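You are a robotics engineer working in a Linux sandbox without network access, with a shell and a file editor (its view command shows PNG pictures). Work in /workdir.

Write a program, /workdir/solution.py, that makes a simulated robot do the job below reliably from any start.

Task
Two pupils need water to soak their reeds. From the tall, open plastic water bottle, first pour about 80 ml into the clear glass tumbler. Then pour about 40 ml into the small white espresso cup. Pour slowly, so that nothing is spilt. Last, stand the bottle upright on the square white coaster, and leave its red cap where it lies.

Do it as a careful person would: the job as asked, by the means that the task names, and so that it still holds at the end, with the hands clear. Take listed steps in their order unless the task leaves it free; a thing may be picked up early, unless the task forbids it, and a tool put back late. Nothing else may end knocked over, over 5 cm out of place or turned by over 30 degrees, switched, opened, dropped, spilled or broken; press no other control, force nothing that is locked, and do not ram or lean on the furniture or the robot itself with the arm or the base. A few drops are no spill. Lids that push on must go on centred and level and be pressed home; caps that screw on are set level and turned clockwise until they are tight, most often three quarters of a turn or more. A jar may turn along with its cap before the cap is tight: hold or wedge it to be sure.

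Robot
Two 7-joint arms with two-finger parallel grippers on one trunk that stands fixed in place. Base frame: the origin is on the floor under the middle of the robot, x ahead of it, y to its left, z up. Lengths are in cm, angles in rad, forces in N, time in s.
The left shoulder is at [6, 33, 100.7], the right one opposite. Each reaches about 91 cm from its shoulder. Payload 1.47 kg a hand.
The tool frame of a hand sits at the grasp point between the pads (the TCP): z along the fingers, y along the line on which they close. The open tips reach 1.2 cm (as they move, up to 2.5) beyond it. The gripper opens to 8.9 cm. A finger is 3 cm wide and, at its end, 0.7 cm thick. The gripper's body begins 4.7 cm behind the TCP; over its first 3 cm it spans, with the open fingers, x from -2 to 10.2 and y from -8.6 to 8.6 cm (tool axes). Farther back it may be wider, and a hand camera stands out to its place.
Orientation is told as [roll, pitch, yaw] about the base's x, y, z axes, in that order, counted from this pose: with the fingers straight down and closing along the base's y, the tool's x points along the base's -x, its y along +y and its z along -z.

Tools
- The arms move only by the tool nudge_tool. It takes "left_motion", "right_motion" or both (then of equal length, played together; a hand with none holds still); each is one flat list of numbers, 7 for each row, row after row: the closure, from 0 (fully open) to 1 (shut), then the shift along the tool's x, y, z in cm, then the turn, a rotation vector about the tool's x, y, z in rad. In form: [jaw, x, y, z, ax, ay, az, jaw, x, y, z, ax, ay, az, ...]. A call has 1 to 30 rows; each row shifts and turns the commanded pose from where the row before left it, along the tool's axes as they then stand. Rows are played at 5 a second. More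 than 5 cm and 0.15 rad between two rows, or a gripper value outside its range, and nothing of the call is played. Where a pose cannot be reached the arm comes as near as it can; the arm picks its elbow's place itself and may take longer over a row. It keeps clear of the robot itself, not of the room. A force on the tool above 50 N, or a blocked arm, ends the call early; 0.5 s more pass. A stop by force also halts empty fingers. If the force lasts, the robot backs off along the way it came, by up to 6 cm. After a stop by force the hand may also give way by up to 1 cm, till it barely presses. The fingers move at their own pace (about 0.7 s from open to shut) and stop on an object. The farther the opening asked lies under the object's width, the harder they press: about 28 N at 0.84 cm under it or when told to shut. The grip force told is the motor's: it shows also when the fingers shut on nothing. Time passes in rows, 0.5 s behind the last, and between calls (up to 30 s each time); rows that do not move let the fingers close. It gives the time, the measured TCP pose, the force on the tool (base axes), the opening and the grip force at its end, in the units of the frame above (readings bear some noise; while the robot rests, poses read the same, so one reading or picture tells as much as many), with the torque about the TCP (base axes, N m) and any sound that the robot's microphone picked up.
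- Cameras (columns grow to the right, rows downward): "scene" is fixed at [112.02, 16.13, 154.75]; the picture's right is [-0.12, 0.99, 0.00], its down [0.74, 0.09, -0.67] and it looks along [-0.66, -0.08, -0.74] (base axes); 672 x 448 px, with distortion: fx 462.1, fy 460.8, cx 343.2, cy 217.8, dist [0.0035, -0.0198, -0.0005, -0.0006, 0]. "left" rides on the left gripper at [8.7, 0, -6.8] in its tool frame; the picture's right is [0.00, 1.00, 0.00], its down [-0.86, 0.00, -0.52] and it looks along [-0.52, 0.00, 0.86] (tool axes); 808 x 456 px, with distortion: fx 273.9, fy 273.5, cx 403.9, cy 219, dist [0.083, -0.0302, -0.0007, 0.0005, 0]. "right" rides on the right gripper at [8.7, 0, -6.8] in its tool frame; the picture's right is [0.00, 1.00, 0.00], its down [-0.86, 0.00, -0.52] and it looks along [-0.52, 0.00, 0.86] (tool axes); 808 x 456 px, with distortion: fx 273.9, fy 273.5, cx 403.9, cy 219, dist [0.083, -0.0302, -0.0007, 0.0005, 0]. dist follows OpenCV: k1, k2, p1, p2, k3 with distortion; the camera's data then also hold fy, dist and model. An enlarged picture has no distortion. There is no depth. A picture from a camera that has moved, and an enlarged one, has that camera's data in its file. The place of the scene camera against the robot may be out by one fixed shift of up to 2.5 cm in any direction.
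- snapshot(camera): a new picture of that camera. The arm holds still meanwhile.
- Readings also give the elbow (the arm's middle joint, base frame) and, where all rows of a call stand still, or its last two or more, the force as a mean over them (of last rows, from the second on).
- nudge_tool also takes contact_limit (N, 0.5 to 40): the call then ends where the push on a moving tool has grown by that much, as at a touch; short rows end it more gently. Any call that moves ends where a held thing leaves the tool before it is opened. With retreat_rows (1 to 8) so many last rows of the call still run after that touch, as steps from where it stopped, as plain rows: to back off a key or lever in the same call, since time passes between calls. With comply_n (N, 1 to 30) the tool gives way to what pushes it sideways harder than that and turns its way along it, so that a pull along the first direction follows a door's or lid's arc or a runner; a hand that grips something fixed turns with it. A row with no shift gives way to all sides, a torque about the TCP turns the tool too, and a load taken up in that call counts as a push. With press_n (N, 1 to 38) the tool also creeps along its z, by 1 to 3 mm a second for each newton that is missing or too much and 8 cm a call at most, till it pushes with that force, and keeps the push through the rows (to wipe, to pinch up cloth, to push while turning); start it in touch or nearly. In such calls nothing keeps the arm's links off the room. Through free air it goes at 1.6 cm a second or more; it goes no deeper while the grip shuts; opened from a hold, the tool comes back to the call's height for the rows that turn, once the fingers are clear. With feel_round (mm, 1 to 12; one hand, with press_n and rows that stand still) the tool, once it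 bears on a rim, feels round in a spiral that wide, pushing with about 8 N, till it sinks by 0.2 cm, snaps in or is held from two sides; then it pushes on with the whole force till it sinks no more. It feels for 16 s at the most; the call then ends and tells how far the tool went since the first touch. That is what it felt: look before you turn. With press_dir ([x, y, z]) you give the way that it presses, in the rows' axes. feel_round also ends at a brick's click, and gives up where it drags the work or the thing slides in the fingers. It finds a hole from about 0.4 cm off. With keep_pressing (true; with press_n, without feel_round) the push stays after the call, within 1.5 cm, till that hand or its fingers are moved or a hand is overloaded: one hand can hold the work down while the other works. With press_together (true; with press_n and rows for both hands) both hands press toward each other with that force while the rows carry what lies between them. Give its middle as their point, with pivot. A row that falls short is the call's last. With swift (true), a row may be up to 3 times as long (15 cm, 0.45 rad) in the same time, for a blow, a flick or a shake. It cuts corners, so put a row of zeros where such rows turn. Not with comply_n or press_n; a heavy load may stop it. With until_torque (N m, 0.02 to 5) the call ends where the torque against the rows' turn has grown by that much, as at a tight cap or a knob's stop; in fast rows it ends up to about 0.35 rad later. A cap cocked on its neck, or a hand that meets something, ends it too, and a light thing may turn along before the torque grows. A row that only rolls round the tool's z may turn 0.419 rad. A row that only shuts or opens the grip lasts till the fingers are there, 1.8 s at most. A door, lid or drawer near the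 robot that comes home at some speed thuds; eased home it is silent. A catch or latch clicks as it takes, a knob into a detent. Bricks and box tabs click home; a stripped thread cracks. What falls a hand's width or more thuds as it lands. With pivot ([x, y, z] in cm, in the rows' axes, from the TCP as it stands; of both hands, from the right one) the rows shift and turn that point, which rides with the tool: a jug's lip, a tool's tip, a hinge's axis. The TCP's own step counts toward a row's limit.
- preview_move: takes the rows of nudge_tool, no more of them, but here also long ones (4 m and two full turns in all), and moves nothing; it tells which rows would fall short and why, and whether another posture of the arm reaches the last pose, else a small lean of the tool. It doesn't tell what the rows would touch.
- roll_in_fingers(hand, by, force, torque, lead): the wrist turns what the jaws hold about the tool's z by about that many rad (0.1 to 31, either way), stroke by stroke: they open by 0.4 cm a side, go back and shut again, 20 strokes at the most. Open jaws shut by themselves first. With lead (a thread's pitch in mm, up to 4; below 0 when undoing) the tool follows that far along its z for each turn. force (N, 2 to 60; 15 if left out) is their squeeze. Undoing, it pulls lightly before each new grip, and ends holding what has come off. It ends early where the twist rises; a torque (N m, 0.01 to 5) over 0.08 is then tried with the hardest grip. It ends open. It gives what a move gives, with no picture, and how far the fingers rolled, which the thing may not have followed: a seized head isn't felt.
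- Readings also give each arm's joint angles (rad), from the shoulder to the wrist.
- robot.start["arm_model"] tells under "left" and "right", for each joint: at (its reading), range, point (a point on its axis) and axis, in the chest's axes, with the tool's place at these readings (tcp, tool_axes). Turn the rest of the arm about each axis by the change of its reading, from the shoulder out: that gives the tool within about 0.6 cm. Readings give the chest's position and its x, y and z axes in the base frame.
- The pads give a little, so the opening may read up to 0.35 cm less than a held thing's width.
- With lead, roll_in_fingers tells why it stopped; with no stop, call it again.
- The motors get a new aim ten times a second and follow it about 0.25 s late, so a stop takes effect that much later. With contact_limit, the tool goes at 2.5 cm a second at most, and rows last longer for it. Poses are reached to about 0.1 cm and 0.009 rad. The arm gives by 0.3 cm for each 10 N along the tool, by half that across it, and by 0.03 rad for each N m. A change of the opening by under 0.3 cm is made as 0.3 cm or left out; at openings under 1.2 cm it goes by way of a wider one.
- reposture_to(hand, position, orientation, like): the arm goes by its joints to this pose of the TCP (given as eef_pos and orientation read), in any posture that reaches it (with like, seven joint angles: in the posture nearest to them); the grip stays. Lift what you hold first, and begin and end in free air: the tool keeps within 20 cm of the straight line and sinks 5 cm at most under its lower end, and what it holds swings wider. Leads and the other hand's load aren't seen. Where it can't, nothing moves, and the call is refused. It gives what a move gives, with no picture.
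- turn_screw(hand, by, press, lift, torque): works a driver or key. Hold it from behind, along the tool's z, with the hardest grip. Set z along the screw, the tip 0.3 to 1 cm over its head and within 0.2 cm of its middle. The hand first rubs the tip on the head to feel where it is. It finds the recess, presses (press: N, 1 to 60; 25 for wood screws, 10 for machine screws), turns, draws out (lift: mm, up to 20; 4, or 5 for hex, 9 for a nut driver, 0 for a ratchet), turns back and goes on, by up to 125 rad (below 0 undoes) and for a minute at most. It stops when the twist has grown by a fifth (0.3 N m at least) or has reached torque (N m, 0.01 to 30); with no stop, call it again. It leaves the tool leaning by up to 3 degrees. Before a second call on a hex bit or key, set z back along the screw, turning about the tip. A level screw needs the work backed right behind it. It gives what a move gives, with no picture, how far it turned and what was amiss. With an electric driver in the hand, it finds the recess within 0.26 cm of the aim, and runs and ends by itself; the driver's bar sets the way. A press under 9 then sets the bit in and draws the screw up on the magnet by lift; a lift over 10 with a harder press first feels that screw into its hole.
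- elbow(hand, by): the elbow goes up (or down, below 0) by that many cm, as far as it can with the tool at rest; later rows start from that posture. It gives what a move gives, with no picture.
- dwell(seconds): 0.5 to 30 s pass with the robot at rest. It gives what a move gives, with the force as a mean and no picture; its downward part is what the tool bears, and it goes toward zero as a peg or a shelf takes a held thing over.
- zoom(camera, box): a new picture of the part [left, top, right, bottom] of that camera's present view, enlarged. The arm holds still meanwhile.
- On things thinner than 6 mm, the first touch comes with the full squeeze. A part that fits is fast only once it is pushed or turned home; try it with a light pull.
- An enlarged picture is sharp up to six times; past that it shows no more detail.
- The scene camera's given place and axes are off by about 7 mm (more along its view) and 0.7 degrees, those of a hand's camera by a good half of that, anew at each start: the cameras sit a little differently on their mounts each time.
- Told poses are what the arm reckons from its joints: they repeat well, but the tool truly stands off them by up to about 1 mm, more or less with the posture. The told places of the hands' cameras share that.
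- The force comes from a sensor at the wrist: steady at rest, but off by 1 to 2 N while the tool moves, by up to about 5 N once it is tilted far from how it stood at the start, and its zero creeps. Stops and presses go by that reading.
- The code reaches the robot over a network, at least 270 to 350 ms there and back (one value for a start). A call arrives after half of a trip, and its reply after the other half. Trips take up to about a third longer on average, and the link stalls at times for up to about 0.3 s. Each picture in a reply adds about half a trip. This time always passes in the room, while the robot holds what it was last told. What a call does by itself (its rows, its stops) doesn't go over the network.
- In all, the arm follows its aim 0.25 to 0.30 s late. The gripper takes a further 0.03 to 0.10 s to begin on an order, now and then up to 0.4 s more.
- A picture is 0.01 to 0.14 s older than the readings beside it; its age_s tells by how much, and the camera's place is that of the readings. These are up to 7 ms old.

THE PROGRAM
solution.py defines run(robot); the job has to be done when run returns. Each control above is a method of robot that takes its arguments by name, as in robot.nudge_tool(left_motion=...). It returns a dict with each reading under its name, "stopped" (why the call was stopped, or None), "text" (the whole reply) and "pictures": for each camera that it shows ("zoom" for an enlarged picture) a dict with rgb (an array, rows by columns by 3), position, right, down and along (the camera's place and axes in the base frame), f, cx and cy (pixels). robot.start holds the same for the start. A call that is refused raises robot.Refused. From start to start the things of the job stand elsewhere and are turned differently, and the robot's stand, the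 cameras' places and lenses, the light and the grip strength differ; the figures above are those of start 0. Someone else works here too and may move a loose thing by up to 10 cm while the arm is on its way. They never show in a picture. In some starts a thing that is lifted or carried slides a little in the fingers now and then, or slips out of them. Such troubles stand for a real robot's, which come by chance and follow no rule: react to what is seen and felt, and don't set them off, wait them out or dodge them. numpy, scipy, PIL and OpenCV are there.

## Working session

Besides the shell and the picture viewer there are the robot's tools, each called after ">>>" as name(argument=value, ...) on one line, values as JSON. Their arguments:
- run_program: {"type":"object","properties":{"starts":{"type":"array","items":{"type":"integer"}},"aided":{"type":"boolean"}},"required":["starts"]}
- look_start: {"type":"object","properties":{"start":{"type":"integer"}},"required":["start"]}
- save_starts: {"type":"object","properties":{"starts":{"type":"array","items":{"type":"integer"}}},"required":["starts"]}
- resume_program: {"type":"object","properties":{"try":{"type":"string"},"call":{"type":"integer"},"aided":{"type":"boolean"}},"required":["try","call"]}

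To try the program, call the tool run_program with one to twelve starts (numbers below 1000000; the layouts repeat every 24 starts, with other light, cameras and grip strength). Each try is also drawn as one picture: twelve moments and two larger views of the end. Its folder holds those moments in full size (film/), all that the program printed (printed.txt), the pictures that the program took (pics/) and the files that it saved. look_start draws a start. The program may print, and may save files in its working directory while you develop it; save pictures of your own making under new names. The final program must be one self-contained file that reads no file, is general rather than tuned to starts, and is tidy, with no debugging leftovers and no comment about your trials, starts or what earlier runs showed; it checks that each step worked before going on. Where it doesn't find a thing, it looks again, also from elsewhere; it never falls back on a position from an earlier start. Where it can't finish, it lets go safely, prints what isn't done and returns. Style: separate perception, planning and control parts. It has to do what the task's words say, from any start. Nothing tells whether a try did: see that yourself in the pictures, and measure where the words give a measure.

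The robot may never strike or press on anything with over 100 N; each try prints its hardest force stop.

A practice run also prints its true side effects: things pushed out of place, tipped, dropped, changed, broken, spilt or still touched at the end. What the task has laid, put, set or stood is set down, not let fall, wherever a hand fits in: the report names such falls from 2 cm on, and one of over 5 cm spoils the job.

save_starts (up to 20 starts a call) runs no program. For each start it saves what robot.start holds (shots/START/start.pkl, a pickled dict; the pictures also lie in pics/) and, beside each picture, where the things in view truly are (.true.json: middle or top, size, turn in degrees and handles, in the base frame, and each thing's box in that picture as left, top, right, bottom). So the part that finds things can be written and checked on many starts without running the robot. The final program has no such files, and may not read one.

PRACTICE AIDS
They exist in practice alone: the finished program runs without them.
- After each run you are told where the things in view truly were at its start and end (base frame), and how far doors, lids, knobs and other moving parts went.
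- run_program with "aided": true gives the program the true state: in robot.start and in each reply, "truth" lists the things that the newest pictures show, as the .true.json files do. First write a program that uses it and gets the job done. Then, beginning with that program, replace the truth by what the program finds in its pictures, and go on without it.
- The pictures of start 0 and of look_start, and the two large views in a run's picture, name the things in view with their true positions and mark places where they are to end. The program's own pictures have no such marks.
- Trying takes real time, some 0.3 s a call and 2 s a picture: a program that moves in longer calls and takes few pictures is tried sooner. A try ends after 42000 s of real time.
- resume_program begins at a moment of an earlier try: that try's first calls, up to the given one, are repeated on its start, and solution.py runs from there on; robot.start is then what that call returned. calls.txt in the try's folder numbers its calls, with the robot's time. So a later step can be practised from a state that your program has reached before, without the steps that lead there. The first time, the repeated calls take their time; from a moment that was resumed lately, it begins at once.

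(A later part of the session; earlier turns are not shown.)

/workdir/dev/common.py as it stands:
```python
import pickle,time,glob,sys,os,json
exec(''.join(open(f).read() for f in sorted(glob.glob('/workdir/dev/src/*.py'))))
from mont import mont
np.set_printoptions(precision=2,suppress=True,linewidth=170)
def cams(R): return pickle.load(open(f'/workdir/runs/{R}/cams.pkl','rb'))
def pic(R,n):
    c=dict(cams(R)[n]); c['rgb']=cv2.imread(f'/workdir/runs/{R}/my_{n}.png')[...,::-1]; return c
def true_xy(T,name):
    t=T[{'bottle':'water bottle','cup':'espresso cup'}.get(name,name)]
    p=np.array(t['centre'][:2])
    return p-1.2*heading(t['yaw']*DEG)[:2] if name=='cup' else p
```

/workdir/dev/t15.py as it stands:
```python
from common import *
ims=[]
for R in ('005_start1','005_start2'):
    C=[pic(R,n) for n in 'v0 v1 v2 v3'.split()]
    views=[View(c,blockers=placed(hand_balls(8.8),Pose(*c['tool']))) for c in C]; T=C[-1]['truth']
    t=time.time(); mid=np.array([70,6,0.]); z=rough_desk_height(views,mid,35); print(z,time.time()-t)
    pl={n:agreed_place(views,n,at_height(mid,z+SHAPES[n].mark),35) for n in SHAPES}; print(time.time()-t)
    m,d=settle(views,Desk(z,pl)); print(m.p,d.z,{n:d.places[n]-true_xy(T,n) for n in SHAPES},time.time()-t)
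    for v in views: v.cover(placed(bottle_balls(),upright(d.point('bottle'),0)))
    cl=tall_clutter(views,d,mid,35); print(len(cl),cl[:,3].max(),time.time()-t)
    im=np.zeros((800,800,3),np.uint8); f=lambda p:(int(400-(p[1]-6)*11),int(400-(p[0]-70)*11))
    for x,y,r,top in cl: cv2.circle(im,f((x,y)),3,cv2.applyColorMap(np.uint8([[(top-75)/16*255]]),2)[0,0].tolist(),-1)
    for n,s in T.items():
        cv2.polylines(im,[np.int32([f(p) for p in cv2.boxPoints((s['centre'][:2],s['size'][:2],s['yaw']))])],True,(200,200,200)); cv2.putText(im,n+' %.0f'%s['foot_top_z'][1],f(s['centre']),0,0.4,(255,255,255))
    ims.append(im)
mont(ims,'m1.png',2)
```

View /workdir/dev/m1.png

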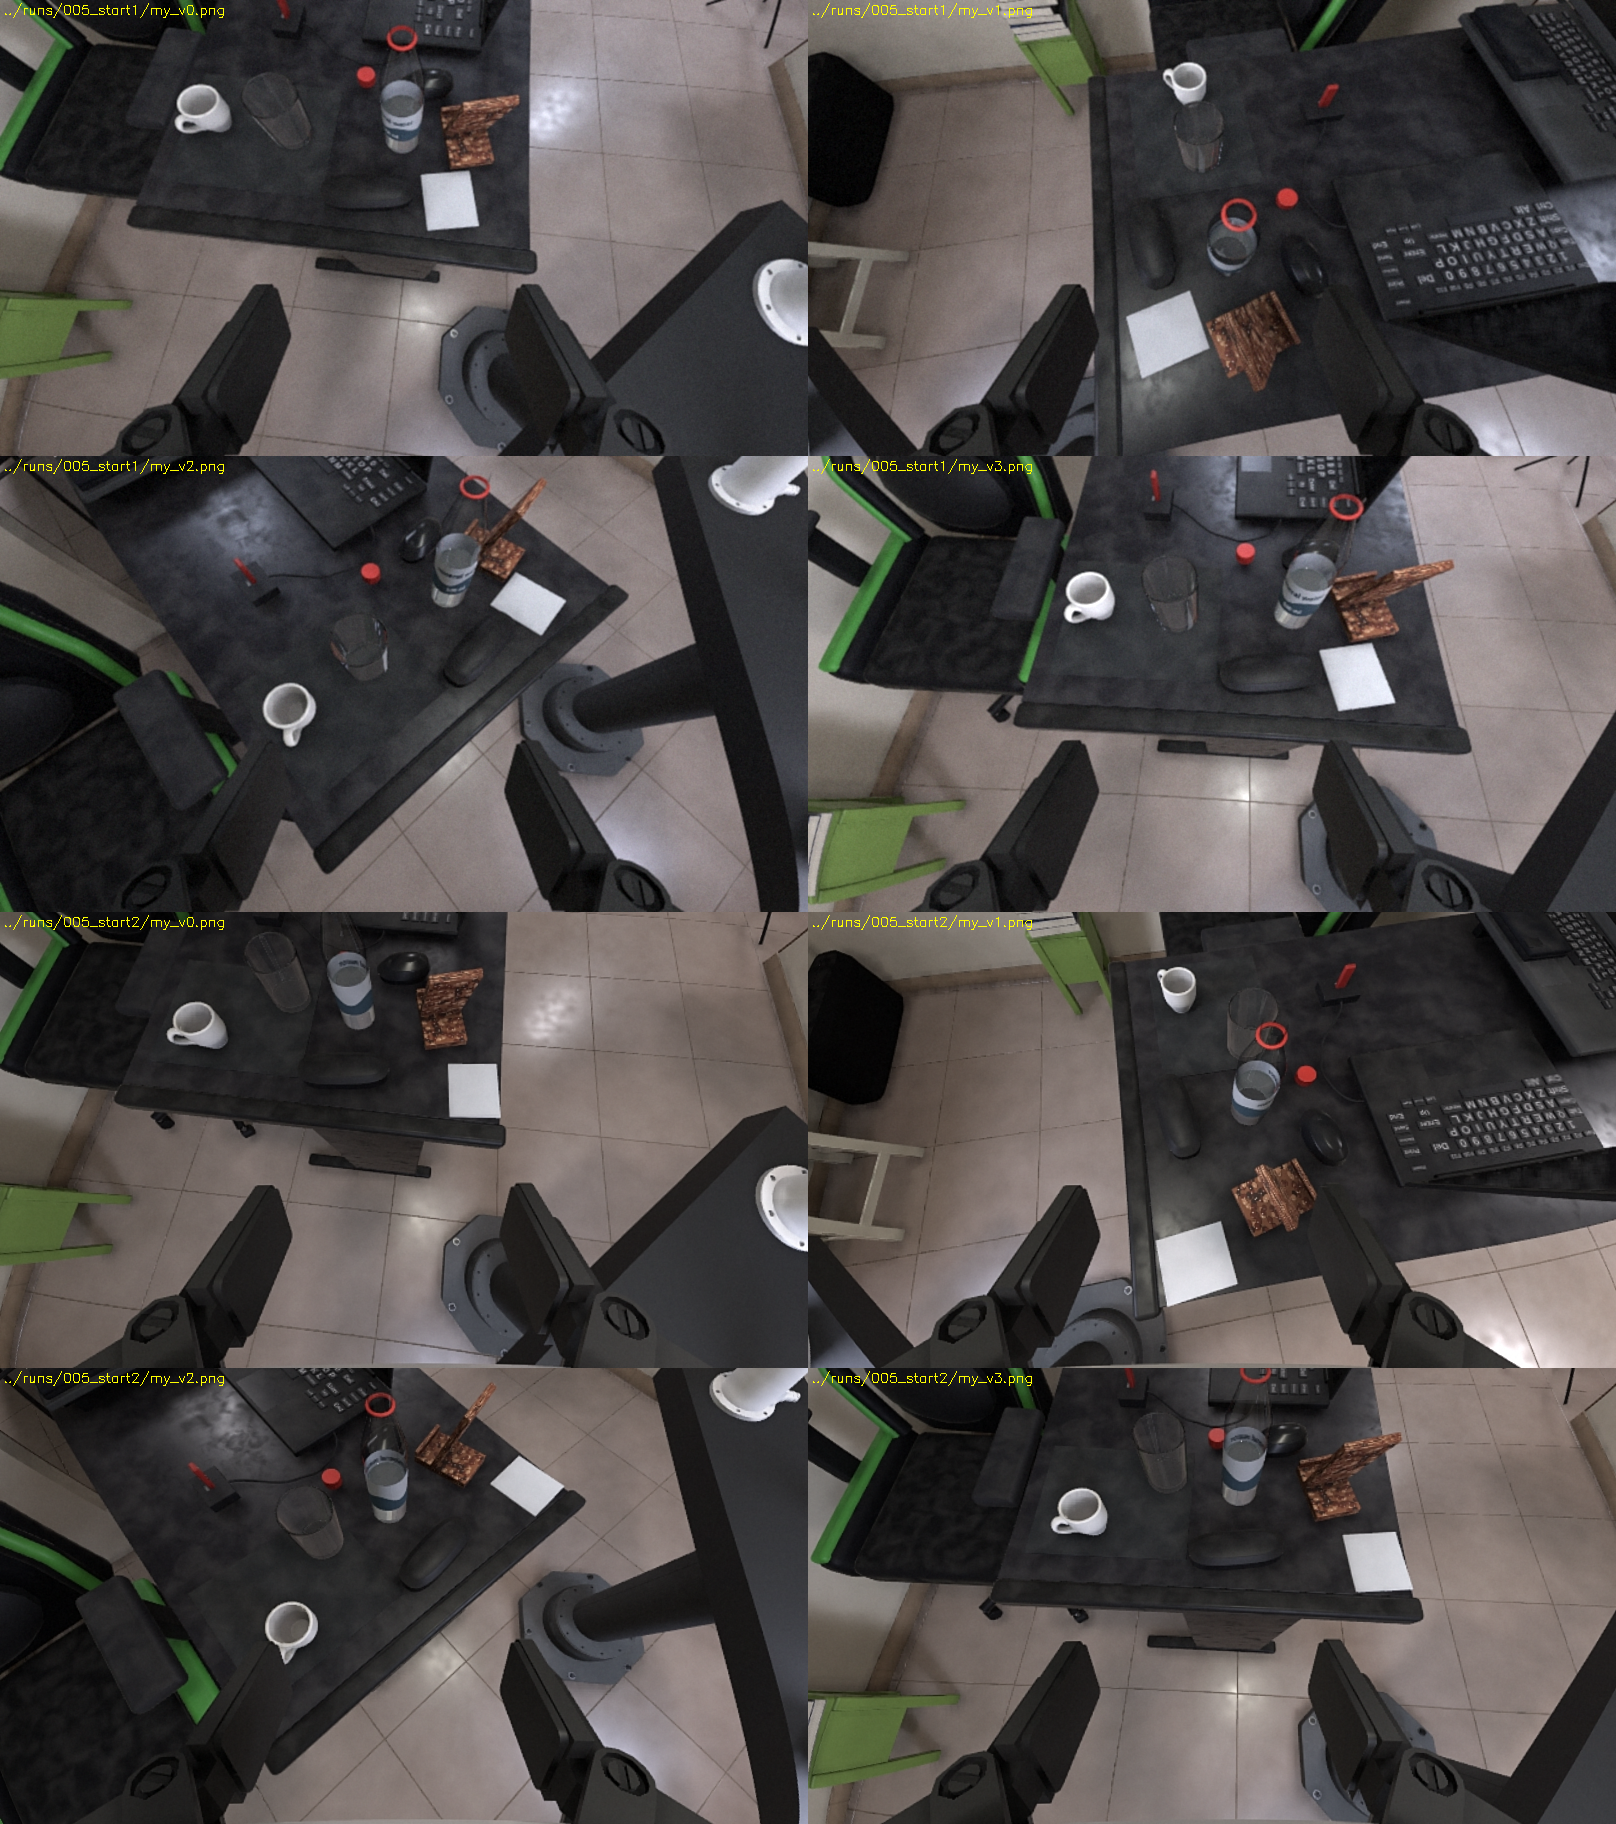

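```bash
cd /workdir/dev && sed -i "s/    for n,s in T.items():/    for n,s in [(n,s) for n,s in T.items() if 'size' in s]:/; s/'v0 v1 v2 v3'/'start_left v0 v1 v2 v3'/; s/rough_desk_height(views,/rough_desk_height(views[1:],/" t15.py && python t15.py
```

```text
74.53 6.416459083557129
30.354394674301147
[ 0.14 -0.28  0.06] 75.10832299348338 {'bottle': array([-0.03, -0.07]), 'tumbler': array([ 0.01, -0.05]), 'cup': array([ 0.09, -0.19]), 'coaster': array([-0.11, -0.04])} 33.54406261444092
209 89.40832299348337 34.125531911849976
75.31 5.729328870773315
29.33378839492798
[ 0.39  0.12 -0.25] 75.17794890186465 {'bottle': array([0.02, 0.05]), 'tumbler': array([0.03, 0.09]), 'cup': array([0.03, 0.17]), 'coaster': array([ 0.09, -0.01])} 32.425803899765015
209 90.07794890186464 32.9745306968689
```

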